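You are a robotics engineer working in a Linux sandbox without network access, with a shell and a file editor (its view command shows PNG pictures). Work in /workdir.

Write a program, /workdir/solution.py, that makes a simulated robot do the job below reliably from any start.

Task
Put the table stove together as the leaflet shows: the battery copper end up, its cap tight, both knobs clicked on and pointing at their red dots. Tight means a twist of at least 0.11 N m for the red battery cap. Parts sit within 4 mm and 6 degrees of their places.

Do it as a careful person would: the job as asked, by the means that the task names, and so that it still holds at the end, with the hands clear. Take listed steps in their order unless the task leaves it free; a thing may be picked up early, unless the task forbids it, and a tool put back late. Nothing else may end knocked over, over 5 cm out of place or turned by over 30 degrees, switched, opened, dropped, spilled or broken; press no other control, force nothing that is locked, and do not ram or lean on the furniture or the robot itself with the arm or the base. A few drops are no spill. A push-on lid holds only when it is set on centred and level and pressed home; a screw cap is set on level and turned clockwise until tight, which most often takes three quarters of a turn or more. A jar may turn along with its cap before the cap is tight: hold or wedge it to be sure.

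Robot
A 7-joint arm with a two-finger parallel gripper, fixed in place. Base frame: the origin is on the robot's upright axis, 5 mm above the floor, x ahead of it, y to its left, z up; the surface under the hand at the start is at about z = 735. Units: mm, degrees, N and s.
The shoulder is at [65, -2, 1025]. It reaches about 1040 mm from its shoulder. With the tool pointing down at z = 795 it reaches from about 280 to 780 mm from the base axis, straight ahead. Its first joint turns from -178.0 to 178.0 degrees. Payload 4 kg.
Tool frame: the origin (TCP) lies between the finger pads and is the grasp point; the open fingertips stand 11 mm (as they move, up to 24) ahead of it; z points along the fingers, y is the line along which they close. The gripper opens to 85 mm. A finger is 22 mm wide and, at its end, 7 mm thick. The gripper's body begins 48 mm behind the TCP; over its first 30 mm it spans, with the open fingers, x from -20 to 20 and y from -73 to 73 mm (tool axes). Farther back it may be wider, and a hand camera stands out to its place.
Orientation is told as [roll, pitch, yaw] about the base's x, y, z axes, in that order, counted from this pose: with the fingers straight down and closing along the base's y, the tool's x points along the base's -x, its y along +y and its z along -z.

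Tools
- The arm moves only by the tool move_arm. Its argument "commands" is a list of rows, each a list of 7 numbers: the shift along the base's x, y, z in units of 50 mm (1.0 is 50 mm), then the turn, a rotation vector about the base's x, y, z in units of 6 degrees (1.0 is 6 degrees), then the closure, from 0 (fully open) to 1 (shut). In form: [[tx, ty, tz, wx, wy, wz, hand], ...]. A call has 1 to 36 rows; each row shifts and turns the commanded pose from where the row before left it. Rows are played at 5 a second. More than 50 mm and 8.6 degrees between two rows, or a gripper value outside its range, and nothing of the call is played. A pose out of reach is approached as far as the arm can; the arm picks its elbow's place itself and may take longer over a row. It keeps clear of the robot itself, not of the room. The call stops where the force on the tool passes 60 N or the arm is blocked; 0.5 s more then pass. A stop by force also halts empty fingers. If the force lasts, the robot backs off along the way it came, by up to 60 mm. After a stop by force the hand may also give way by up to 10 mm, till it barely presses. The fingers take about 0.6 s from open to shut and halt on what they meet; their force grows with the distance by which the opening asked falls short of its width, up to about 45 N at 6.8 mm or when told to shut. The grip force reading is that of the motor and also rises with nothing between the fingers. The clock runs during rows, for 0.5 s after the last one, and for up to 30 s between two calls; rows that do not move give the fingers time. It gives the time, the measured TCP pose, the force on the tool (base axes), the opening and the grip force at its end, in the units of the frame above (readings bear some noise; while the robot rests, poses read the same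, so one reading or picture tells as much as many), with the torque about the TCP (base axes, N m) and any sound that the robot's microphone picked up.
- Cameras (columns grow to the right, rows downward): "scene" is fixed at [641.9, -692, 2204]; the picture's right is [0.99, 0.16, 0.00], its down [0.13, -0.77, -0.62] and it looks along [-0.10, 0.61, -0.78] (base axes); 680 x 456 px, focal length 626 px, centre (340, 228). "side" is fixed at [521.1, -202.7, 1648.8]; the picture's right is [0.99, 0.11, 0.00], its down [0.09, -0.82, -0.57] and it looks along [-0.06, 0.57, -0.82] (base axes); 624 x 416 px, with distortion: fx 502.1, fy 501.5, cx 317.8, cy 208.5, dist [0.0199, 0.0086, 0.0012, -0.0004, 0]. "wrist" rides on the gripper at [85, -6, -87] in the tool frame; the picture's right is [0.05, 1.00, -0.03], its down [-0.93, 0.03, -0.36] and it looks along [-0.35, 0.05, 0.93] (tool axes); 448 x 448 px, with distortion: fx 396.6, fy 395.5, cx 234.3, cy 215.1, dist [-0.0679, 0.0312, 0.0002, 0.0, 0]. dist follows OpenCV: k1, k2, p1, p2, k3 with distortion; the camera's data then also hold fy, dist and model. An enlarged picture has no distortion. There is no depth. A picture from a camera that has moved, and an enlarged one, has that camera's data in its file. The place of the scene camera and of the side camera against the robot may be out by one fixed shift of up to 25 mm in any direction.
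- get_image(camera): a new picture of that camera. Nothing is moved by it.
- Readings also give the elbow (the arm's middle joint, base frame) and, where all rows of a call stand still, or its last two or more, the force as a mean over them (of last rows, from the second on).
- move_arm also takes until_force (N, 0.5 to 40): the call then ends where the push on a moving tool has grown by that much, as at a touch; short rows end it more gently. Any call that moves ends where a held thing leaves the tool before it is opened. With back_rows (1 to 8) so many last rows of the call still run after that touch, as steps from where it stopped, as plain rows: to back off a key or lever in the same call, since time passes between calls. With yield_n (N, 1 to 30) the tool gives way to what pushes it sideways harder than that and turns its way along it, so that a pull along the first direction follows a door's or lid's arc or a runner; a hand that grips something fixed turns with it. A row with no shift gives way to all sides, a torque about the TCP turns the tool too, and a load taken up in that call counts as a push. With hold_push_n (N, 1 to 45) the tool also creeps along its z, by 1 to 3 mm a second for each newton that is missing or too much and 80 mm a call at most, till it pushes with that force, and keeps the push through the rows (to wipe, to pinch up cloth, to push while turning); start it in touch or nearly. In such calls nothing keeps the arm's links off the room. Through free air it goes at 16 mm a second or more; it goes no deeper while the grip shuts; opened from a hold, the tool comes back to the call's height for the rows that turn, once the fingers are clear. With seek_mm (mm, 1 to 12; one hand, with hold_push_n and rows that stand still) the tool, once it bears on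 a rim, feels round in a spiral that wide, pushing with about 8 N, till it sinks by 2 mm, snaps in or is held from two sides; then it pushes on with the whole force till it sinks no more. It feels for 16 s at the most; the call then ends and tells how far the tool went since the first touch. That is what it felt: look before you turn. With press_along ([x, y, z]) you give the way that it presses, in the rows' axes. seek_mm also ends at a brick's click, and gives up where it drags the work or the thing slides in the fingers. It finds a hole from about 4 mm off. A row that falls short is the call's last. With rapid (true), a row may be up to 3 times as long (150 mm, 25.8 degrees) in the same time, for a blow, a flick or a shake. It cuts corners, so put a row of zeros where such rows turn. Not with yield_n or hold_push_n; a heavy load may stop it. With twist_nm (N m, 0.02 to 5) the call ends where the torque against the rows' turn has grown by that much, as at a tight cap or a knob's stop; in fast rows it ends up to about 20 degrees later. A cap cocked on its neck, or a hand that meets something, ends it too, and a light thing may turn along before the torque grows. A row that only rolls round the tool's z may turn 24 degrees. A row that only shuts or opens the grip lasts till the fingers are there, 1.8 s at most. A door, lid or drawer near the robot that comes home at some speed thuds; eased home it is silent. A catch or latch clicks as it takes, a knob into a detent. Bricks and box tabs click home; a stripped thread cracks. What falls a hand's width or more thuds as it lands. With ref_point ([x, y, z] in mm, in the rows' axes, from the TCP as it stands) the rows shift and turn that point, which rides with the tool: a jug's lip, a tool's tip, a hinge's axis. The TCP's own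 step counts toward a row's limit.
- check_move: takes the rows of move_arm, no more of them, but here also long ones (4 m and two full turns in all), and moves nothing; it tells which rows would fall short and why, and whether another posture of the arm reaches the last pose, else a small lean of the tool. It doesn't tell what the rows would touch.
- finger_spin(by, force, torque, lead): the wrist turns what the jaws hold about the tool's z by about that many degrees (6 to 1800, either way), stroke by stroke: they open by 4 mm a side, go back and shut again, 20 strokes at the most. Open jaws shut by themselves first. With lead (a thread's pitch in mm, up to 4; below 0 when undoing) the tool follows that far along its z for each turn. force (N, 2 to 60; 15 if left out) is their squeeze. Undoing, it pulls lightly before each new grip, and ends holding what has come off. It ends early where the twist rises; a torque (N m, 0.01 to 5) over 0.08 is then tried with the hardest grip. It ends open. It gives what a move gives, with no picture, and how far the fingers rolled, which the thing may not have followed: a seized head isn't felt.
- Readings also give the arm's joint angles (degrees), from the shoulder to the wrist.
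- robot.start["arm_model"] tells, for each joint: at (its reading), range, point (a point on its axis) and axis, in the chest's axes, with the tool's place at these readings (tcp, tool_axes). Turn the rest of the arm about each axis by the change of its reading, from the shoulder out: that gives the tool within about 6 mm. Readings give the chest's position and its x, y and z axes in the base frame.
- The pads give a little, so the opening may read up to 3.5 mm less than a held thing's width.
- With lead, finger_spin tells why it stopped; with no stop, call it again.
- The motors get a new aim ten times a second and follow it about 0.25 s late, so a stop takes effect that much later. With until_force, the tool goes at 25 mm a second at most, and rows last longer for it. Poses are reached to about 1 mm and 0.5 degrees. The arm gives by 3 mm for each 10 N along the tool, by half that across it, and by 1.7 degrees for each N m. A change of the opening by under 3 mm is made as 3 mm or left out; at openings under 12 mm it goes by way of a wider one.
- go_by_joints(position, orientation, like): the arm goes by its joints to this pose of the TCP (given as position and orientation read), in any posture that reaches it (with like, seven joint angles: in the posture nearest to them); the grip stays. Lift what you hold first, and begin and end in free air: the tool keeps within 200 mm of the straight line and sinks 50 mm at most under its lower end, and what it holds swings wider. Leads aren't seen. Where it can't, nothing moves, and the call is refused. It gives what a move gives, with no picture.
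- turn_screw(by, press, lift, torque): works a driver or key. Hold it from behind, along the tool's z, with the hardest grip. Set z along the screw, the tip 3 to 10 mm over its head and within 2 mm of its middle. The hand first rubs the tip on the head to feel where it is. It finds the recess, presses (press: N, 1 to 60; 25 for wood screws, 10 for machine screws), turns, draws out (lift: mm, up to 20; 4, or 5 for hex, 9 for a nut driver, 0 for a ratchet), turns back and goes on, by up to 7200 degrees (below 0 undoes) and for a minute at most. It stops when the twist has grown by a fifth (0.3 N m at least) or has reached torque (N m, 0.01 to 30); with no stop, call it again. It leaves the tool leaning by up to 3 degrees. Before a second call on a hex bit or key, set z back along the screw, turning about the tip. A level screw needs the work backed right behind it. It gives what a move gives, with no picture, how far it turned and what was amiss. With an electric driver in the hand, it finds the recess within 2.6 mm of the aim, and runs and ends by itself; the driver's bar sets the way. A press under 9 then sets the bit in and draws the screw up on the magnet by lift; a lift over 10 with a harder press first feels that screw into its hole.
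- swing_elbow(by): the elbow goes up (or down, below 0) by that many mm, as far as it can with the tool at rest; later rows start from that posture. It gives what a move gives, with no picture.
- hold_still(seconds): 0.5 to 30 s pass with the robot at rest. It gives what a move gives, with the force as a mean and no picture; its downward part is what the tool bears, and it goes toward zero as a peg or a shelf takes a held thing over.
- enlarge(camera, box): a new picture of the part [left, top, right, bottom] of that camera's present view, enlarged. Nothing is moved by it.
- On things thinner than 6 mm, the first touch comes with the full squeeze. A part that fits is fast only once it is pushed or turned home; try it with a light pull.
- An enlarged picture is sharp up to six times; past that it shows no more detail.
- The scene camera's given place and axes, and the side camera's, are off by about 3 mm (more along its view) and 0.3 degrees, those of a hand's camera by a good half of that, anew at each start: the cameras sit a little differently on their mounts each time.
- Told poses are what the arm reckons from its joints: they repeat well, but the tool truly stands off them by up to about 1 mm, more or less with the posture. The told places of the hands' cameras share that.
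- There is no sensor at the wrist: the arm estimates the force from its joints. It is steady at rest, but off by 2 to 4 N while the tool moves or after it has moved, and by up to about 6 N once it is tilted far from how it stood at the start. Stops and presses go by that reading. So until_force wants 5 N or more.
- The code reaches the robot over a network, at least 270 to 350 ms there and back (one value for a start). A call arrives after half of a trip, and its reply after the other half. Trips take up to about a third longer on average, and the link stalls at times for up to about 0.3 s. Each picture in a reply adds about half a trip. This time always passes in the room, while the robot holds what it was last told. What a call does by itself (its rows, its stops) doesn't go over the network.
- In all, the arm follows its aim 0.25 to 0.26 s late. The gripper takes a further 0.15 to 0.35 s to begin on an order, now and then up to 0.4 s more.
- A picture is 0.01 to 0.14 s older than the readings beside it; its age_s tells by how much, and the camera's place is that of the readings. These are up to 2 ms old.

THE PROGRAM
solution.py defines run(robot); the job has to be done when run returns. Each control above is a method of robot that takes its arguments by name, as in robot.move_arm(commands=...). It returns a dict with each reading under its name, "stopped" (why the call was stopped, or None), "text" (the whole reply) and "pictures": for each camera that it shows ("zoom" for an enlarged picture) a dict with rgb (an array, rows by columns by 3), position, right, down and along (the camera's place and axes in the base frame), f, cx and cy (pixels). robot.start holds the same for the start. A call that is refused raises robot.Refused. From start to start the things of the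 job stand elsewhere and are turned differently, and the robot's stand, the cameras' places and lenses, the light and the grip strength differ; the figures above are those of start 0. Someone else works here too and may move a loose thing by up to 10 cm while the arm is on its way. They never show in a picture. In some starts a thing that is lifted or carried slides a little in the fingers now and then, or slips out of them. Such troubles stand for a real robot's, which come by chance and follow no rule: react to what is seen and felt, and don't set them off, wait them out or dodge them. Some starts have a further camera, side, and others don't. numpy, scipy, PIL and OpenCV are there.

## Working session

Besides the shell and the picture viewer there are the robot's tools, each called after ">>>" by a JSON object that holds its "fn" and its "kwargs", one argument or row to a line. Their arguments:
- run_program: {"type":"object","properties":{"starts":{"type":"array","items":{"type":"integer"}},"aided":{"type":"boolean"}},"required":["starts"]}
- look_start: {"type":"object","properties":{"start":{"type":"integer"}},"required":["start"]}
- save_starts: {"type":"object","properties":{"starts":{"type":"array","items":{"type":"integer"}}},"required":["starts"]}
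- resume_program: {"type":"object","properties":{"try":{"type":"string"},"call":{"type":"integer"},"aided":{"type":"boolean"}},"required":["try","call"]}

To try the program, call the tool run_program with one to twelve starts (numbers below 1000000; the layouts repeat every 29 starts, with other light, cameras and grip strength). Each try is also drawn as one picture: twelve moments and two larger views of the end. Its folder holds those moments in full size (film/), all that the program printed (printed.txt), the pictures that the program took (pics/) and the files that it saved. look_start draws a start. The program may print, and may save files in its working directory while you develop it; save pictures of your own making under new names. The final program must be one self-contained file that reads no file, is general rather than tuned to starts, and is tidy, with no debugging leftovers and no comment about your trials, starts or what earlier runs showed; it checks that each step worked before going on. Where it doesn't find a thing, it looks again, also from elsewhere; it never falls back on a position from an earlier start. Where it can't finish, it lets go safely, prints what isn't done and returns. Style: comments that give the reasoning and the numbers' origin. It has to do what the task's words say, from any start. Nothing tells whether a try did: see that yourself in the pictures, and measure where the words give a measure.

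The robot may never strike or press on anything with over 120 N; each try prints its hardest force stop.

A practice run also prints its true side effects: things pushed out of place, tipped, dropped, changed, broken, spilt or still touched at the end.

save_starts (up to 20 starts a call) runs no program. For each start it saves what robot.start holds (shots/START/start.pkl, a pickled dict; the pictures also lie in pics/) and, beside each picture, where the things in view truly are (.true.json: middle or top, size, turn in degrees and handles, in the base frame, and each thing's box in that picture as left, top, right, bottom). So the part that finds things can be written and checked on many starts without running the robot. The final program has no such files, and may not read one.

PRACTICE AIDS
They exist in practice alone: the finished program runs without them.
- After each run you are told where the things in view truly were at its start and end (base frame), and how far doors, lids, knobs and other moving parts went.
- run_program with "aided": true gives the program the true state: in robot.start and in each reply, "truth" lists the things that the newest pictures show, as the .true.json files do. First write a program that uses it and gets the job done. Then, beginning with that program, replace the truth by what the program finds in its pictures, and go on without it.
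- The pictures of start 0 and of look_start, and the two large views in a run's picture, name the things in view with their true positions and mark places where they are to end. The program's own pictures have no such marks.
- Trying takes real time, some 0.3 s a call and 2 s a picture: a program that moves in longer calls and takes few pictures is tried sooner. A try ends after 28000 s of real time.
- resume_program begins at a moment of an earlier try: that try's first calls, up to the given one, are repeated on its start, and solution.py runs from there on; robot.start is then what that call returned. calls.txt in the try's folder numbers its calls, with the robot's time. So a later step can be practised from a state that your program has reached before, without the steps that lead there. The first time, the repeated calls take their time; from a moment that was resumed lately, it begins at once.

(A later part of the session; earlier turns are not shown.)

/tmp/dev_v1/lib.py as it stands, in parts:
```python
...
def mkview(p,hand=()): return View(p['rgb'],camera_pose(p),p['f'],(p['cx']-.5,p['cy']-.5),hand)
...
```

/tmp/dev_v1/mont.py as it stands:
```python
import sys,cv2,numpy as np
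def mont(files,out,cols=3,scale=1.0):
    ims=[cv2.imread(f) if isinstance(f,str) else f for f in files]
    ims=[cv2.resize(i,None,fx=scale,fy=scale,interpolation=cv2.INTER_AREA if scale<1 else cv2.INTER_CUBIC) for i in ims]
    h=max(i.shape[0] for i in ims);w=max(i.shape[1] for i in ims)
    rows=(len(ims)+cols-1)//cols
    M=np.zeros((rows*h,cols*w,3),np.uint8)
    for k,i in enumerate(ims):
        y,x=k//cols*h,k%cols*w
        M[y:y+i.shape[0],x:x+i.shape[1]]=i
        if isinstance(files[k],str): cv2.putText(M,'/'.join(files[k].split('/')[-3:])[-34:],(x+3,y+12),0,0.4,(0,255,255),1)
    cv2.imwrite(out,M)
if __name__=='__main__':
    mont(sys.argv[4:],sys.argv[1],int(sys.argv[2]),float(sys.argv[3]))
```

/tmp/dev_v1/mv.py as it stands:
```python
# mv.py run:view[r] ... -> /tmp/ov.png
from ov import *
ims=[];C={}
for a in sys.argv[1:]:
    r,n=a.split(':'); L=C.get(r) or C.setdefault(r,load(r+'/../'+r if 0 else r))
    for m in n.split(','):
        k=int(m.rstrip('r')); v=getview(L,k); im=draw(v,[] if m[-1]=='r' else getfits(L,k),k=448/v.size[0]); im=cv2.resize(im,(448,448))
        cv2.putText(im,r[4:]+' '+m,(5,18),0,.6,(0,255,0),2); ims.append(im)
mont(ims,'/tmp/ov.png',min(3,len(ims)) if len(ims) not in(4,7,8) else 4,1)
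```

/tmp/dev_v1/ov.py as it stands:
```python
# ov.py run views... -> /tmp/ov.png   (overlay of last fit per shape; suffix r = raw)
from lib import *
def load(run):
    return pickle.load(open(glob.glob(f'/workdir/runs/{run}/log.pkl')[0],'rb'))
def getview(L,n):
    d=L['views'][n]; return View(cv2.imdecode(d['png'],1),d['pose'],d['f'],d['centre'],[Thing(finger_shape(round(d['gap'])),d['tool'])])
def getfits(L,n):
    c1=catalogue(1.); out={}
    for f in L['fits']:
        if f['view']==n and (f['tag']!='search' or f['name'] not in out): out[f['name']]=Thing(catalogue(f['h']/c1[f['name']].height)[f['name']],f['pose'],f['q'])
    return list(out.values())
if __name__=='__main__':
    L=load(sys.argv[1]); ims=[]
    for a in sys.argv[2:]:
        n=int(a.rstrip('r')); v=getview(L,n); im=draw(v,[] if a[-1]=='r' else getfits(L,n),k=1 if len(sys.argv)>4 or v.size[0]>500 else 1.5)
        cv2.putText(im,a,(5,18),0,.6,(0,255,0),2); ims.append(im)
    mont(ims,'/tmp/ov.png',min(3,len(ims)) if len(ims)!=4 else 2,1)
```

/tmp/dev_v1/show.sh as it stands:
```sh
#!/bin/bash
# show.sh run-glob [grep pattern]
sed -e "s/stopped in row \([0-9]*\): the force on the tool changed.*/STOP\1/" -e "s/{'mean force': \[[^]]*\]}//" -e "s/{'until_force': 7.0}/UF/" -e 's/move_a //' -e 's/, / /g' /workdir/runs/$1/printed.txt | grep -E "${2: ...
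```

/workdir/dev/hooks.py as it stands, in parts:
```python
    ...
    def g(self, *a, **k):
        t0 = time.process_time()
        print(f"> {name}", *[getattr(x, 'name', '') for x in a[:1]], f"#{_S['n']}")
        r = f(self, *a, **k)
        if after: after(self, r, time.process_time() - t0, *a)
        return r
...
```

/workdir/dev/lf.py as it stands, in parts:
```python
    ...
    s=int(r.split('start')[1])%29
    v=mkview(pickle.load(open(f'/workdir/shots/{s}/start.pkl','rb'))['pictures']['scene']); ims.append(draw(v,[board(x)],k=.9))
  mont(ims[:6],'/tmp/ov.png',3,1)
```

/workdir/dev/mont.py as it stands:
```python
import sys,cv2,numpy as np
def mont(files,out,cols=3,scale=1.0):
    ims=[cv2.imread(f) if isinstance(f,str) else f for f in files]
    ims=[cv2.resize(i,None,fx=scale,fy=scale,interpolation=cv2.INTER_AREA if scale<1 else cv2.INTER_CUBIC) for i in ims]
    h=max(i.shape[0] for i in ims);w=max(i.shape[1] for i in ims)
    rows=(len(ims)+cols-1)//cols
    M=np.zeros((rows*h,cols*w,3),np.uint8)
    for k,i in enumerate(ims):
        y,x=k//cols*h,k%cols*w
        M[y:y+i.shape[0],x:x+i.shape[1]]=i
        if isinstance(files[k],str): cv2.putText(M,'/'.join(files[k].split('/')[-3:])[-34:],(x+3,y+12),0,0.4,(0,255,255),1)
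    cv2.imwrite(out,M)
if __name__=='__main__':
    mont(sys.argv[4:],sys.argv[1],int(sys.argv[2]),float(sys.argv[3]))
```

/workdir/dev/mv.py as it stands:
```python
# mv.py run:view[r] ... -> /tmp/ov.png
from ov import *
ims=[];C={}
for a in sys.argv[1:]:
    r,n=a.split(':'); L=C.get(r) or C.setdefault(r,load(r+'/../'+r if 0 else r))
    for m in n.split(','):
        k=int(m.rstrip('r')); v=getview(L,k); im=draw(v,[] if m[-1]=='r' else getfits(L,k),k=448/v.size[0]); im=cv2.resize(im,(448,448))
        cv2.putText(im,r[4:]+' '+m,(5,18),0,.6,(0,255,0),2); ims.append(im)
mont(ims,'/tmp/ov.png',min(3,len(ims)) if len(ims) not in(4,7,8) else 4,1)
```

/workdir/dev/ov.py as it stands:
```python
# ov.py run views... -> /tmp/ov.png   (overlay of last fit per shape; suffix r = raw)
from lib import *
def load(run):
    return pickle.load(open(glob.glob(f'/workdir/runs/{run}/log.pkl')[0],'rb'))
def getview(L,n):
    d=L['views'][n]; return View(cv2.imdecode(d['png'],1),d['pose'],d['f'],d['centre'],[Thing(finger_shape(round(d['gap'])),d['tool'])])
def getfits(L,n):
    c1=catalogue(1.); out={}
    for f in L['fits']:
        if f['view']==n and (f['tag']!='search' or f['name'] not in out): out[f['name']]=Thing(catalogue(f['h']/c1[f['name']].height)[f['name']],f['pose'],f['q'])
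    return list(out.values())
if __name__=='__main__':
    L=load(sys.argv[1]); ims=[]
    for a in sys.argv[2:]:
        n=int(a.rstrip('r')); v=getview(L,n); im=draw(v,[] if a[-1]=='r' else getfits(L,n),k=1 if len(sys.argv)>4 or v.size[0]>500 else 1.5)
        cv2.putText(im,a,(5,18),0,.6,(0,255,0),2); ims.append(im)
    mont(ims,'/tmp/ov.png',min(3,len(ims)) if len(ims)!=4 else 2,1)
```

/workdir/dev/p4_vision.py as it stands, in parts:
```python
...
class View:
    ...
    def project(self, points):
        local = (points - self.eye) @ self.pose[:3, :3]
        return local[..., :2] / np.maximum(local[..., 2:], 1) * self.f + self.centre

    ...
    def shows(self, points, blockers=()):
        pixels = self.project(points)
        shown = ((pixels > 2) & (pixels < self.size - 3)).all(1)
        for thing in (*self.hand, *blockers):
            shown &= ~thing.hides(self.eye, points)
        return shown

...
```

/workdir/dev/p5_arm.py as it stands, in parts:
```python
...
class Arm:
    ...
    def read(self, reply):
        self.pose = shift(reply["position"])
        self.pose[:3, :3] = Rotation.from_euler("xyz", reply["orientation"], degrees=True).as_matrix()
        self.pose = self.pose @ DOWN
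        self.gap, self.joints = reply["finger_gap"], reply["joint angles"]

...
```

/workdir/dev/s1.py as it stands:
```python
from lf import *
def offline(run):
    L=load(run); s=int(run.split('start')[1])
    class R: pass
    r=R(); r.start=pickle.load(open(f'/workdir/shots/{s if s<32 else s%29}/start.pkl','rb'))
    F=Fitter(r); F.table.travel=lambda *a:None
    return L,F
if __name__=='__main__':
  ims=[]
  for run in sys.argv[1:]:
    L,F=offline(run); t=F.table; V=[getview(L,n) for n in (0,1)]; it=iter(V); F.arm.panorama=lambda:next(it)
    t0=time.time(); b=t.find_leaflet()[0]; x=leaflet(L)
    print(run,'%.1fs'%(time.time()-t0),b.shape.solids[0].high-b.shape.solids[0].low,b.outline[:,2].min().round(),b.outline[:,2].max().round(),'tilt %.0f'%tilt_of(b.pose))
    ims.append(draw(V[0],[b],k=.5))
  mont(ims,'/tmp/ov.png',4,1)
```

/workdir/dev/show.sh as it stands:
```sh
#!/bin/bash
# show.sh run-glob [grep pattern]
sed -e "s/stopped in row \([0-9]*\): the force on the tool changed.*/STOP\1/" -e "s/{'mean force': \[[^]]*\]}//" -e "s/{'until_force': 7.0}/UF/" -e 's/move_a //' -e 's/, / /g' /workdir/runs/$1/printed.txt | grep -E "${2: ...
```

```bash
cd /workdir/runs && for d in $(grep -l "screw_tight battery" */printed.txt | xargs -n1 dirname); do python3 - "$d" <<'EOF'
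import sys,re,pickle,numpy as np
d=sys.argv[1]; t=open(d+'/printed.txt').read()
m=re.findall(r'stove \[([^\]]*)\] \S+ scale ([\d.]+)',t)
if not m: sys.exit()
top=float(m[0][0].split()[2]); sc=float(m[0][1])
try: L=pickle.load(open(d+'/log.pkl','rb'))
except Exception: sys.exit()
f=[x for x in L['fits'] if x['tag']=='screw_tight' and x['q']>.4]
z=np.array([x['pose'][2,3] for x in f])-top-1.3*sc
yaw=[[x['yaw'] for x in L['views'][g['view']]['truth'] if x['name']=='red battery cap'] for g in f]
yaw=np.unwrap([y[0] for y in yaw if y],period=360)
print(d,'scale',sc,'first %.1f last %.1f'%(z[0],z[-1]),'n',len(z),'turned',(yaw[0]-yaw.min()) if len(yaw) else None, 'yaw0', yaw[0] if len(yaw) else None)
EOF
done; cd ../dev; python3 mv.py 016_start9:103r,104,105,108 016_start9:61r,62
```

```text
014_start2 scale 1.0269 first 5.5 last 0.4 n 13 turned 940.0 yaw0 -151.0
014_start6 scale 1.0437 first 6.9 last 0.7 n 15 turned 1094.0 yaw0 6.0
016_start1 scale 1.0393 first 8.3 last 7.2 n 11 turned 264.0 yaw0 -97.0
016_start10 scale 0.9995 first 5.5 last 1.0 n 13 turned 911.0 yaw0 -123.0
016_start5 scale 1.0398 first 6.3 last 0.9 n 14 turned 1045.0 yaw0 38.0
016_start7 scale 0.9767 first 6.1 last 1.2 n 13 turned 966.0 yaw0 171.0
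016_start9 scale 1.037 first 8.0 last 1.8 n 22 turned 1116.0 yaw0 -38.0
```

View /tmp/ov.png

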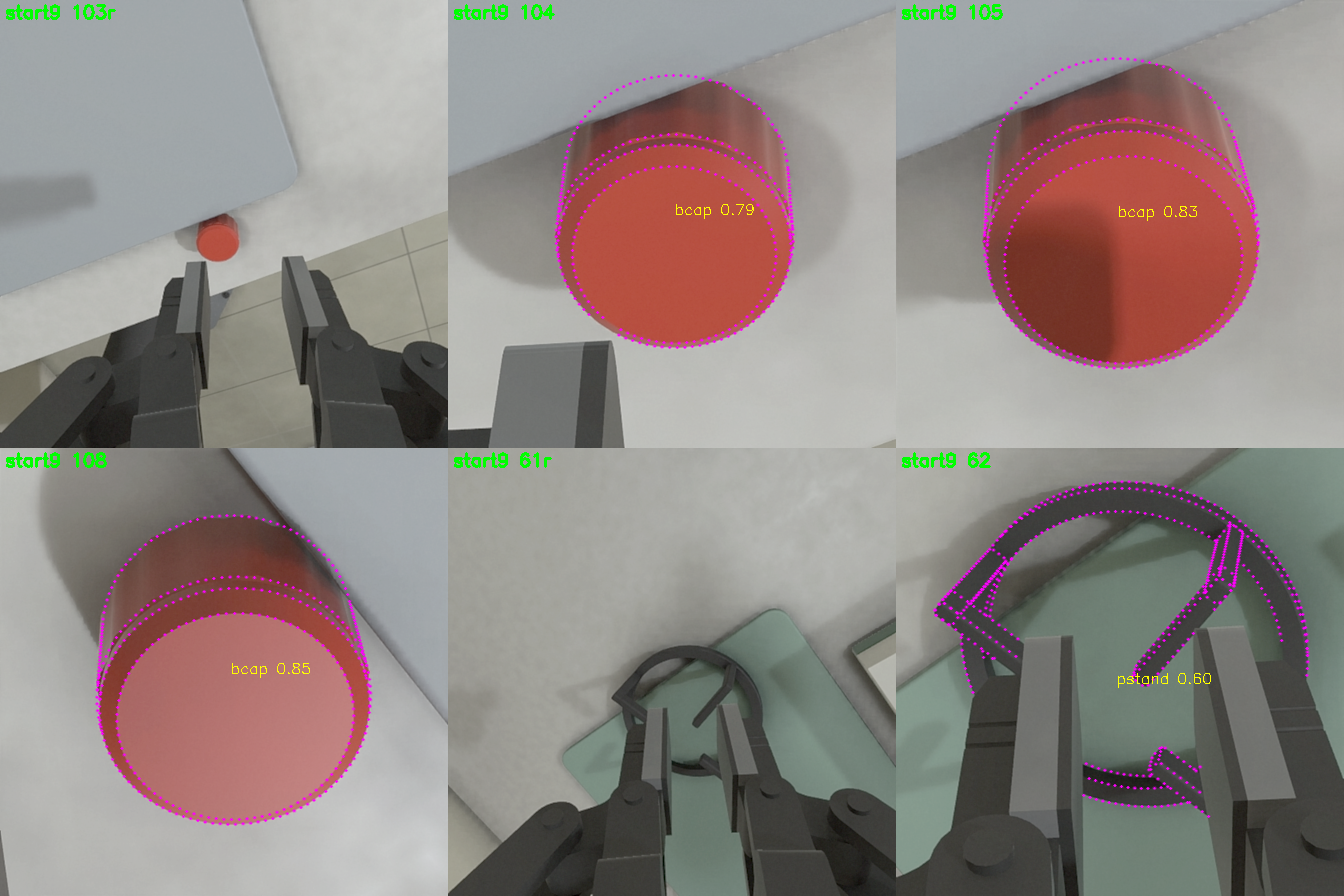

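```bash
cd /workdir/dev && cat lib.py | head -60; python3 - <<'EOF'
import json,glob,numpy as np
f=sorted(glob.glob('/workdir/shots/9/pics/*scene*.true.json'))[0]
t=json.load(open(f)); t=t if isinstance(t,list) else t.get('things',t)
for x in t: print({k:v for k,v in x.items() if k not in('box',)})
EOF
```

```text
import glob,pickle,sys,time,json
sys.path.insert(0,'/workdir/dev')
from mont import mont
for _f in sorted(glob.glob('/workdir/dev/p[0-9]_*.py')): exec(compile(open(_f).read(),_f,'exec'))
np.set_printoptions(precision=2,suppress=True,linewidth=200)
def mkview(p,hand=()): return View(p['rgb'],camera_pose(p),p['f'],(p['cx']-.5,p['cy']-.5),hand)
def draw(v,things,k=2,gam=.6,step=None,blockers=(),label=True):
    im=cv2.resize((255*(v.rgb[:,:,::-1]/255.)**gam).astype(np.uint8),None,fx=k,fy=k,interpolation=cv2.INTER_CUBIC)
    for t in things:
        P=apply(t.pose,t.shape.edges(apply(inverse(t.pose),v.eye),step or 5*v.depth(t.middle)/v.f/k*1.5)[0]); P=P[v.shows(P,blockers)]
        for u in v.project(P): cv2.circle(im,tuple(int(round(x*16)) for x in (u+.5)*k-.5),14,(255,0,255),-1,cv2.LINE_AA,4)
        if label: cv2.putText(im,'%s %.2f'%(t.shape.name[:1]+t.shape.name.split()[-1],t.quality),tuple(int(x) for x in np.clip(v.project(t.middle)*k,15,v.size*k-15)),0,.5,(0,255,255),1)
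    return im
def stitch(tiles,hand=()):
    f=tiles[0]['f']; lo=np.min([-np.array([t['cx'],t['cy']])/t['f'] for t in tiles],0); hi=np.max([(448-np.array([t['cx'],t['cy']]))/t['f'] for t in tiles],0)
    size=((hi-lo)*f).astype(int); c=-lo*f-.5; out=np.zeros((size[1],size[0],3),np.uint8)
    for t in tiles:
        k=f/t['f']; M=np.array([[k,0,c[0]-k*(t['cx']-.5)],[0,k,c[1]-k*(t['cy']-.5)]])
        cv2.warpAffine(t['rgb'],M,tuple(size),out,cv2.INTER_LINEAR,cv2.BORDER_TRANSPARENT)
    return View(out,camera_pose(tiles[-1]),f,c,hand)
NAME={'iron pot stand':'pot stand','stove knob':'knob','red battery cap':'battery cap'}
{'name': 'table stove', 'centre': [404.0, 426.0, 790.0], 'size': [315.0, 232.0, 83.0], 'yaw': -39.0, 'tilt': 0, 'foot_top_z': [749.0, 831.0]}
{'name': 'drip bowl', 'centre': [35.0, 667.0, 767.0], 'size': [102.0, 102.0, 15.0], 'yaw': 95.0, 'tilt': 0, 'foot_top_z': [760.0, 774.0]}
{'name': 'large burner head', 'centre': [390.0, 705.0, 758.0], 'size': [55.0, 55.0, 19.0], 'yaw': 63.0, 'tilt': 0, 'foot_top_z': [749.0, 767.0]}
{'name': 'large flame ring', 'centre': [151.0, 533.0, 766.0], 'size': [55.0, 55.0, 12.0], 'yaw': -46.0, 'tilt': 0, 'foot_top_z': [760.0, 771.0]}
{'name': 'large burner lid', 'centre': [269.0, 585.0, 767.0], 'size': [57.0, 57.0, 14.0], 'yaw': 109.0, 'tilt': 0, 'foot_top_z': [760.0, 774.0]}
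{'name': 'iron pot stand', 'centre': [293.0, 795.0, 784.0], 'size': [122.0, 122.0, 57.0], 'yaw': 21.0, 'tilt': 6, 'foot_top_z': [746.0, 821.0]}
{'name': 'drip bowl', 'centre': [708.0, 111.0, 767.0], 'size': [102.0, 102.0, 15.0], 'yaw': -66.0, 'tilt': 0, 'foot_top_z': [760.0, 774.0]}
{'name': 'small burner head', 'centre': [663.0, 492.0, 758.0], 'size': [43.0, 43.0, 19.0], 'yaw': 89.0, 'tilt': 0, 'foot_top_z': [749.0, 767.0]}
{'name': 'small flame ring', 'centre': [656.0, 299.0, 766.0], 'size': [43.0, 43.0, 12.0], 'yaw': -48.0, 'tilt': 0, 'foot_top_z': [760.0, 771.0]}
{'name': 'small burner lid', 'centre': [696.0, 241.0, 767.0], 'size': [45.0, 45.0, 14.0], 'yaw': 19.0, 'tilt': 0, 'foot_top_z': [760.0, 774.0]}
{'name': 'iron pot stand', 'centre': [793.0, 358.0, 788.0], 'size': [122.0, 122.0, 57.0], 'yaw': 63.0, 'tilt': 10, 'foot_top_z': [747.0, 829.0]}
{'name': 'battery', 'centre': [523.0, 142.0, 773.0], 'size': [14.0, 14.0, 49.0], 'yaw': -133.0, 'tilt': 0, 'foot_top_z': [749.0, 798.0]}
{'name': 'stove knob', 'centre': [147.0, 455.0, 772.0], 'size': [33.0, 33.0, 25.0], 'yaw': -83.0, 'tilt': 0, 'foot_top_z': [760.0, 785.0]}
{'name': 'stove knob', 'centre': [507.0, 229.0, 772.0], 'size': [33.0, 33.0, 25.0], 'yaw': 104.0, 'tilt': 0, 'foot_top_z': [760.0, 785.0]}
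{'name': 'red battery cap', 'centre': [602.0, 78.0, 760.0], 'size': [30.0, 30.0, 22.0], 'yaw': -133.0, 'tilt': 0, 'foot_top_z': [749.0, 770.0]}
```

```bash
cd /workdir/dev && export OMP_NUM_THREADS=1 OPENBLAS_NUM_THREADS=1 && cat > b1.py <<'EOF'
from lib import *
ims=[]
for s in range(29):
    st=pickle.load(open(f'/workdir/shots/{s}/start.pkl','rb'))
    t=json.load(open(sorted(glob.glob(f'/workdir/shots/{s}/pics/*scene*.true.json'))[0])); t=t if isinstance(t,list) else t['things']
    lev=[x for x in t if x['name']=='table stove'][0]['foot_top_z'][0]
    for x in t:
        n=x['name'].split()[-1]
        if n in('head','ring','lid','cap','knob','bowl') and x['tilt']<3 and x['foot_top_z'][0]<lev+3:
            for cam in ('side','scene'):
                if cam not in st['pictures']: continue
                v=mkview(st['pictures'][cam]); c=np.array([*x['centre'][:2],lev+9])
                if v.shows(c[None]+[[60,60,0],[-60,-60,0]]).all(): break
            g=np.stack(np.meshgrid(np.linspace(-75,75,120),np.linspace(75,-75,120),[0]),-1)[:,:,0]+c
            im=cv2.remap(v.rgb[:,:,::-1].copy(),v.project(g).astype(np.float32),None,cv2.INTER_CUBIC)
            cv2.putText(im,f'{s} {n}',(2,12),0,.4,(0,0,255),1); ims.append(im)
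print(len(ims))
while len(ims)%11: ims.append(ims[0]*0)
cv2.imwrite('/tmp/ov.png',np.vstack([np.hstack(ims[i:i+11]) for i in range(0,len(ims),11)]))
EOF
python3 b1.py
```

```text
27
```

View /tmp/ov.png

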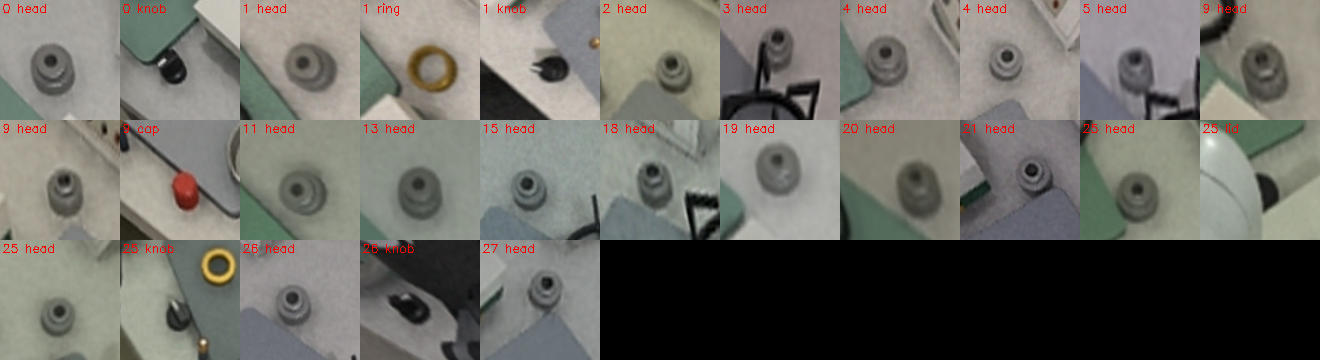

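```bash
cd /workdir/runs && python3 - <<'EOF'
import glob,re,numpy as np
np.set_printoptions(precision=2,suppress=True)
for d in sorted(glob.glob('01[56]_*')):
    t=open(d+'/printed.txt').read()
    c=re.findall(r'calib (\[.*\])',t)
    m=re.findall(r"stove \[([^\]]*)\] \S+ scale ([\d.]+) level ([\d.]+).*'centre': \[([^\]]*)\].*'size': \[([^\]]*)\].*'foot_top_z': \[([\d.]+), ([\d.]+)",t)
    if not m: continue
    m=m[0]; top=float(m[0].split()[2]); sc=float(m[1])
    out=[]
    for tag in ('pick','after','see_seated'):
        e=np.array([list(map(float,x.split())) for x in re.findall(tag+r' [a-z ]+ q0\.[5-9].* err\[([^\]]*)\]',t)])
        out.append(np.median(e,0) if len(e) else '')
    print(d,c,'lev %.1f'%(float(m[2])-float(m[5])),'jet %.1f'%(top+20.9*sc-float(m[6])),'sc %.4f'%(sc/(float(m[4].split(',')[0])/304)),*out)
EOF
cd ../dev; cat s2.py; cat fake.py
```

```text
016_start0 ['[ 0.1 -0.9  0.1]'] lev -1.3 jet -0.5 sc 0.9990   
016_start1 ['[-0.2 -2.5  3.5]'] lev -1.1 jet -0.6 sc 0.9998 [-0.7 -0.7 -0.3] [-0.6  -0.85 -0.4 ] [-0.6 -0.7 -0.3]
016_start10 ['[ 0.8 -3.   0.2]'] lev -0.9 jet -0.5 sc 0.9995 [-0.5 -0.4 -0.8] [-0.55 -0.35 -0.65] [-0.35 -0.3  -0.9 ]
016_start13 ['[ 1.6 -2.  -3.6]'] lev -1.8 jet -0.5 sc 0.9977   
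016_start17 ['[ 0.3 -0.3  0.8]'] lev -0.9 jet -0.5 sc 1.0007   
016_start3 ['[ 4.7 -0.2 -4.3]'] lev -0.7 jet -0.2 sc 1.0009   
016_start5 ['[ 3.2 -1.2 -1.1]'] lev -0.9 jet -0.3 sc 1.0003 [-0.5  0.5 -0.7] [-0.6  -0.05 -0.7 ] [-0.65  0.4  -0.8 ]
016_start7 ['[1.3 1.1 1.7]'] lev -1.0 jet -0.5 sc 0.9997 [ 0.4  -1.05 -0.55] [ 0.35 -0.95 -0.55] [ 0.6  -0.85 -0.55]
016_start8 ['[3.9 0.2 0.8]'] lev -0.8 jet -0.5 sc 0.9991   
016_start9 ['[1.6 0.  1.3]'] lev -1.8 jet -0.4 sc 1.0008 [ 0.1  0.5 -0.9] [-0.15  0.05 -0.9 ] [ 0.05  0.35 -0.5 ]
from s1 import *
for run in sys.argv[1:]:
    L,F=offline(run); t=F.table; V=[getview(L,n) for n in range(3,7)]; T=L['truth0']; st=T[0]
    t0=time.time(); t.find_stove(V); print(run,'stove err',origin(t.stove)[:2]-st['centre'][:2],round(wrap(heading(t.stove[:,0])-st['yaw']),1),'%.1fs'%(time.time()-t0))
    it=iter([getview(L,n) for n in (0,1)]); F.arm.panorama=lambda:next(it); t.find_leaflet(); b=t.leaflet.shape.solids[0]
    t.scale=st['size'][0]/304; t.kit=catalogue(t.scale); t.level=st['foot_top_z'][0]; t.stove=shift([*st['centre'][:2],t.level+59.5*t.scale])@turn(Z*st['yaw'])
    t0=time.time(); t.list_parts(V); out=[]
    for p in t.loose:
        x=min([x for x in T if NAME.get(x['name'],x['name'])==p.shape.name],key=lambda x:norm(p.middle-x['centre'])); e=norm((p.middle-x['centre'])[:2])
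        if e>9 or standing(p)<.55 or abs(tilt_of(p.pose)-x['tilt'])>25: out.append((p.shape.name,round(e),round(float(standing(p)),2),round(tilt_of(p.pose)),x['tilt']))
    print('   leaflet',(b.high-b.low).round(),len(t.loose),'%.0fs'%(time.time()-t0),out)
# offline smoke test of planner on truth
from lib import *
def table_from_truth(s):
    class R: pass
    r=R(); r.start=pickle.load(open(f'/workdir/shots/{s}/start.pkl','rb'))
    d=json.load(open(f'/workdir/shots/{s}/pics/000_scene.true.json')); T=d if isinstance(d,list) else d.get('things',d)
    F=Fitter(r); t=F.table; st=T[0]; t.scale=st['size'][0]/306; t.kit=catalogue(t.scale); t.level=st['foot_top_z'][0]
    t.stove=shift([*st['centre'][:2],t.level+59.5*t.scale])@turn(Z*st['yaw'])
    for x in T[1:]:
        n=NAME.get(x['name'],x['name'])
        if n in t.kit: t.loose.append(Thing(t.kit[n],shift(x['centre'])@turn(Z*x['yaw'])@shift(-t.kit[n].middle),.8))
    return F
if __name__=='__main__':
  for s in map(int,sys.argv[1:]):
    F=table_from_truth(s); t=F.table; out=[]; t0=time.time()
    for seat in STEPS:
        c=[p for p in t.loose if p.shape.name==seat.name]
        if not c: out.append('-'); t.fitted.append(seat); continue
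        part=min(c,key=lambda p:norm(p.middle-t.at(seat).middle))
        v=t.vantages([part.middle],270)[0]
        r=F.plan(part,seat)
        out.append(seat.name.split()[-1]+(' NONE' if r is None else ' %.1f %.0f/%.0f'%(r[0].cost,180-tilt_of(part.pose@r[0].tool),180-tilt_of(r[1]@r[0].tool)))+('' if t.awkwardness(v)<9 else ' NOVIEW'))
        t.loose.remove(part); t.fitted.append(seat)
    print(s,' | '.join(out),'%.0fs'%(time.time()-t0))
```

```bash
cd /workdir/dev && for r in 016_start10 016_start5 016_start7 014_start2 014_start6; do echo == $r; ./show.sh $r . 150 | awk '/^> screw_tight/{f=1} /^> do pot stand/{if(f)exit} f' | grep -v '^  v' | tail -16 | sed -e 's/ j\[.*\]//' | cut -c1-130; done
```

```text
== 016_start10
   #333 687.7 n1  p[483.9 524.3 824.7] o[0.1 -0.1 -135.1] F[-1.6 0.9 -2.5] T[-0.12 -0.35 -0.21] g28.3/42.5  
   #334 691.1 n12 {'twist_nm': 0.4} p[483.8 526.1 824.3] o[0.1 0.0 135.1] F[-0.5 1.8 3.2] T[-0.15 -0.12 0.06] g28.3/42.3  
   #335 692.9 n1  p[483.8 526.1 824.1] o[0.3 0.0 135.1] F[-0.9 0.0 -0.3] T[-0.01 -0.21 -0.05] g41.6/0.1  
   #336 696.7 n14  p[484.7 523.7 821.8] o[-0.6 0.2 -135.3] F[-1.9 -1.2 -0.3] T[0.12 -0.19 -0.1] g41.6/0.1  
   #338 699.8 n1  p[483.8 524.2 822.3] o[-0.6 0.2 -135.3] F[-3.1 -1.3 -1.1] T[0.39 -0.16 -0.09] g28.3/42.5  
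   #339 701.5 n12 {'twist_nm': 0.4} p[483.8 524.6 822.3] o[-0.2 -0.4 -149.2] F[-3.4 -0.9 0.5] T[0.17 -0.48 -0.09] g28.3/43.4 stopp
   #340 703.1 n1  p[483.8 524.6 822.3] o[-0.3 -0.5 -149.0] F[-2.1 -3.4 -1.9] T[0.55 -0.41 -0.08] g41.6/0.0  
   #341 705.0 n4  p[484.4 525.1 823.1] o[-0.1 0.0 -134.9] F[-2.5 -2.2 -1.0] T[0.19 -0.47 -0.28] g41.6/0.0  
   #343 707.5 n1  p[484.2 524.5 823.1] o[-0.1 0.0 -135.0] F[-2.9 -0.6 -0.9] T[0.05 -0.45 -0.26] g29.2/43.0  
   #344 708.9 n12 {'twist_nm': 0.4} p[484.7 525.0 823.1] o[-0.1 -0.1 -138.9] F[-2.1 0.5 -2.2] T[-0.03 -0.36 -0.25] g29.2/42.4 stop
   #345 710.6 n1  p[484.7 525.0 823.0] o[-0.1 -0.1 -138.8] F[-2.3 -0.2 -2.2] T[-0.01 -0.34 -0.2] g40.7/0.0  
   #346 712.2 n3  p[483.8 524.1 822.9] o[-0.1 -0.1 -135.1] F[-1.8 -1.8 -1.4] T[0.34 -0.33 -0.15] g40.7/0.0  
   #348 714.6 n1  p[483.7 524.1 823.1] o[-0.1 -0.1 -135.1] F[-1.7 -1.8 -0.9] T[0.28 -0.34 -0.15] g29.2/43.1  
   #349 717.1 n4  p[484.4 525.0 823.1] o[-0.1 0.3 -156.8] F[0.6 -2.2 -0.1] T[0.3 0.02 0.01] g28.3/42.1  
   #350 719.8 n1  p[484.4 525.2 823.1] o[0.0 0.2 -157.4] F[-1.6 -2.0 -1.4] T[0.23 -0.32 -0.14] g41.6/0.1  
   #351 721.3 n2  p[484.5 524.6 869.0] o[0.0 0.2 -157.4] F[-0.6 -1.7 -2.3] T[0.16 -0.13 -0.31] g41.6/0.0  
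== 016_start5
   #369 802.8 n1  p[475.0 291.7 835.4] o[0.2 0.5 -150.1] F[-2.5 2.2 1.8] T[0.36 -0.03 -0.06] g29.7/46.6  
   #370 806.4 n12 {'twist_nm': 0.4} p[475.6 293.2 834.9] o[0.0 -0.3 119.8] F[-2.2 4.6 -0.4] T[0.48 -0.19 0.05] g29.7/46.8  
   #371 808.4 n1  p[475.6 293.2 834.9] o[-0.1 -0.3 119.8] F[1.6 -1.9 -0.5] T[0.23 -0.02 0.02] g42.5/0.0  
   #372 812.2 n14  p[478.4 286.5 834.2] o[0.6 0.1 -150.3] F[0.7 -1.5 0.5] T[0.27 -0.01 0.0] g42.5/0.0  
   #374 814.7 n1  p[475.6 291.8 835.4] o[0.2 0.3 -149.9] F[-0.3 5.1 2.0] T[0.19 0.24 0.08] g29.7/46.6  
   #375 817.5 n12 {'twist_nm': 0.4} p[476.0 292.3 835.1] o[-0.1 -0.2 153.7] F[2.7 -2.1 2.3] T[0.13 0.18 -0.1] g29.7/47.1 stopped i
   #376 819.2 n1  p[475.9 292.3 835.1] o[-0.1 -0.2 153.8] F[1.9 -2.2 1.5] T[0.24 0.05 -0.05] g42.9/0.0  
   #377 822.0 n9  p[475.6 291.8 834.4] o[0.1 -0.1 -150.0] F[2.7 -2.6 0.0] T[0.35 0.32 0.04] g42.9/0.1  
   #379 825.3 n1  p[475.7 291.9 834.5] o[0.1 0.0 -150.0] F[1.4 -1.0 0.4] T[0.06 0.1 0.18] g29.9/46.8  
   #380 826.9 n12 {'twist_nm': 0.4} p[475.6 292.0 834.4] o[0.0 -0.1 -158.2] F[0.8 -0.5 1.3] T[0.1 0.13 -0.11] g29.9/46.5 stopped i
   #381 828.5 n1  p[475.6 292.0 834.4] o[0.0 -0.1 -158.0] F[0.4 -2.3 1.2] T[0.3 0.11 -0.1] g42.9/0.1  
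   #382 830.3 n3  p[475.9 291.9 834.8] o[0.1 0.0 -149.8] F[1.7 -1.6 0.6] T[0.25 0.2 -0.05] g42.9/0.0  
   #384 833.1 n1  p[475.8 292.1 834.9] o[0.1 0.0 -149.9] F[2.4 -2.7 0.7] T[0.34 0.3 -0.07] g29.7/46.9  
   #385 835.0 n4  p[475.0 292.0 834.7] o[-0.2 0.1 -172.0] F[0.8 -2.5 1.4] T[0.52 0.02 0.4] g30.4/47.1  
   #386 836.6 n1  p[475.0 291.9 834.6] o[-0.3 0.1 -172.6] F[1.7 -2.8 0.8] T[0.33 0.27 -0.11] g42.5/0.1  
   #387 838.2 n3  p[474.9 292.0 880.1] o[-0.3 0.1 -172.6] F[2.5 -1.8 -1.2] T[0.2 0.2 -0.21] g42.5/0.2  
== 016_start7
   #340 735.8 n1  p[373.0 404.1 831.3] o[-0.3 -0.1 -89.8] F[-2.3 -1.9 -0.9] T[0.22 -0.03 0.04] g27.7/46.6  
   #341 739.3 n12 {'twist_nm': 0.4} p[372.6 404.4 831.0] o[0.0 0.1 -179.8] F[-3.1 -0.8 3.4] T[0.07 0.19 0.01] g27.7/46.9  
   #342 740.9 n1  p[373.4 403.7 828.6] o[0.0 0.1 -179.8] F[0.6 -0.7 0.0] T[0.03 0.28 0.01] g40.7/0.0  
   #343 744.9 n14  p[373.3 404.1 830.9] o[0.2 -0.1 -90.0] F[-1.3 -0.8 -1.4] T[0.12 -0.15 0.04] g40.7/0.1  
   #345 747.5 n1  p[372.9 404.1 831.1] o[0.2 -0.1 -90.1] F[-2.4 -1.6 -0.4] T[0.26 0.0 0.01] g27.7/46.7  
   #346 750.9 n12 {'twist_nm': 0.4} p[372.8 404.3 830.9] o[0.0 -0.1 -148.4] F[-1.9 0.8 -1.5] T[-0.21 0.04 0.18] g28.1/47.0 stopped
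   #347 752.6 n1  p[372.8 404.3 831.0] o[0.0 -0.1 -148.3] F[-0.6 -0.3 -1.4] T[0.03 0.11 0.11] g40.7/0.0  
   #348 755.6 n10  p[372.9 405.1 830.5] o[0.0 0.0 -89.9] F[-1.0 -0.4 0.3] T[-0.08 0.09 -0.01] g40.7/0.0  
   #350 758.2 n1  p[372.9 404.9 830.5] o[0.1 0.0 -89.9] F[0.4 -0.8 0.7] T[0.02 0.32 -0.04] g28.1/46.9  
   #351 759.6 n12 {'twist_nm': 0.4} p[373.1 404.6 830.5] o[0.1 0.0 -92.0] F[-3.0 -2.8 -1.2] T[0.3 -0.14 -0.12] g28.1/46.6 stopped 
   #352 761.3 n1  p[373.1 404.7 830.5] o[0.1 0.0 -91.8] F[-2.3 -1.8 -1.2] T[0.26 -0.09 -0.03] g40.7/0.1  
   #353 762.7 n2  p[372.7 404.5 829.1] o[0.1 0.0 -90.3] F[-3.4 -2.0 -0.9] T[0.25 -0.22 -0.01] g40.7/0.0  
   #355 765.5 n1  p[372.8 404.6 829.4] o[0.2 0.0 -90.2] F[-2.9 -1.8 -1.0] T[0.3 -0.18 -0.04] g27.7/47.2  
   #356 768.1 n4  p[372.8 404.4 829.5] o[0.0 0.0 -111.9] F[-1.5 1.5 -3.7] T[-0.25 -0.03 0.36] g28.8/46.5  
   #357 770.5 n1  p[372.9 404.3 830.4] o[-0.1 0.0 -112.5] F[-1.1 0.1 -1.6] T[0.03 0.0 0.08] g40.3/0.0  
   #358 772.1 n3  p[372.8 403.8 875.1] o[-0.1 0.0 -112.5] F[-2.9 0.2 -1.2] T[0.03 -0.27 -0.01] g40.3/0.1  
== 014_start2
   #335 667.2 n14  p[375.6 365.5 827.8] o[0.3 0.3 -135.2] F[1.9 0.1 -0.3] T[0.18 0.57 -0.04] g42.5/0.0  
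   #337 669.8 n1  p[376.3 364.9 827.9] o[0.2 0.1 -135.3] F[4.0 -2.6 0.5] T[0.36 0.44 -0.02] g29.2/43.9  
   #338 672.2 n12 {'twist_nm': 0.4} p[376.2 365.0 827.7] o[0.1 0.3 -174.3] F[3.7 -0.8 1.3] T[0.12 0.61 -0.07] g29.2/43.8 stopped i
   #339 673.6 n1  p[376.1 365.0 827.7] o[0.0 0.3 -174.0] F[1.9 0.4 -0.4] T[0.11 0.45 0.02] g42.5/0.1  
   #340 675.9 n7  p[375.1 365.2 827.1] o[0.0 0.0 -135.1] F[2.1 -1.5 1.7] T[0.36 0.37 -0.14] g42.5/0.0  
   #342 678.2 n1  p[375.8 364.2 827.0] o[0.1 0.0 -135.2] F[2.9 -3.1 0.4] T[0.26 0.26 -0.14] g29.9/43.5  
   #343 679.8 n12 {'twist_nm': 0.4} p[376.6 365.0 827.2] o[0.1 0.5 -146.5] F[1.4 -0.9 1.0] T[0.22 0.27 -0.1] g29.2/43.4 stopped in
   #344 681.3 n1  p[376.6 365.0 827.2] o[0.1 0.5 -146.5] F[0.4 -0.4 0.8] T[0.21 0.24 -0.05] g42.5/0.1  
   #345 683.0 n4  p[374.9 365.5 826.7] o[0.0 0.1 -134.8] F[0.5 -1.4 0.5] T[0.36 0.17 -0.04] g42.5/0.1  
   #347 686.0 n1  p[376.0 364.6 827.2] o[0.2 0.1 -134.9] F[1.9 -4.0 1.0] T[0.15 0.06 0.11] g29.9/43.7  
   #348 687.7 n4  p[375.6 364.6 827.1] o[-0.1 0.1 -157.0] F[4.5 -3.9 4.1] T[0.24 0.2 0.36] g29.2/43.9  
   #349 689.7 n1  p[375.5 364.6 827.0] o[0.0 0.1 -157.1] F[2.1 -3.2 1.9] T[0.67 0.35 0.0] g42.5/0.1  
   #350 691.2 n3  p[373.8 365.5 871.6] o[-0.1 -0.2 -157.4] F[1.1 -0.9 0.5] T[0.23 0.28 0.03] g42.5/0.0  
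The stove is put together.
                                                                                                                                  
 END calls 350 t 691.2 cpu 50
== 014_start6
   #339 634.1 n14  p[724.2 275.5 828.8] o[-0.4 5.3 -119.8] F[0.0 0.7 0.4] T[-0.19 -0.3 -0.12] g42.9/0.0  
   #341 636.1 n1  p[729.0 273.0 830.0] o[0.1 5.2 -120.2] F[5.2 -1.0 1.4] T[-0.38 -0.53 0.1] g29.7/41.3  
   #342 637.7 n12 {'twist_nm': 0.4} p[728.8 272.8 830.0] o[0.0 6.2 -140.5] F[2.3 2.3 -0.5] T[-0.63 0.01 -0.03] g29.7/42.3 stopped 
   #343 639.1 n1  p[728.8 272.8 830.0] o[-0.1 6.1 -140.3] F[1.5 2.3 0.7] T[-0.47 0.05 0.08] g42.9/0.0  
   #344 641.0 n5  p[728.8 273.2 830.9] o[0.3 6.0 -120.3] F[0.6 1.8 0.8] T[-0.34 -0.09 0.06] g42.9/0.1  
   #346 643.4 n1  p[729.0 273.0 831.1] o[0.2 6.0 -120.4] F[1.1 1.5 0.9] T[-0.35 -0.15 0.13] g30.5/41.6  
   #347 644.7 n12 {'twist_nm': 0.4} p[729.0 273.0 831.0] o[0.2 5.9 -125.8] F[0.7 1.6 1.0] T[-0.57 -0.51 0.08] g30.8/41.6 stopped i
   #348 646.2 n1  p[729.0 273.0 830.9] o[0.2 5.9 -125.6] F[0.7 1.4 0.9] T[-0.23 -0.13 0.14] g42.4/0.0  
   #349 647.6 n3  p[728.7 272.8 830.5] o[0.2 5.9 -120.5] F[1.5 1.1 0.7] T[-0.26 -0.04 0.08] g42.4/0.1  
   #351 650.0 n1  p[728.8 272.8 831.0] o[0.2 5.9 -120.0] F[1.2 -0.1 1.3] T[0.03 -0.17 -0.04] g30.5/41.6  
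   #352 651.6 n4  p[729.3 273.1 830.8] o[-0.1 6.3 -141.9] F[2.9 2.6 1.8] T[-0.44 -0.07 0.51] g30.8/41.3  
   #353 653.4 n1  p[728.8 272.5 829.8] o[-0.3 6.2 -142.8] F[1.5 3.2 0.0] T[-0.34 0.05 0.05] g42.4/0.1  
   #354 654.8 n2  p[725.4 270.0 874.7] o[-0.2 6.2 -142.8] F[0.3 0.2 0.0] T[-0.02 -0.13 -0.02] g42.4/0.0  
The stove is put together.
                                                                                                                                  
 END calls 354 t 654.8 cpu 42
```

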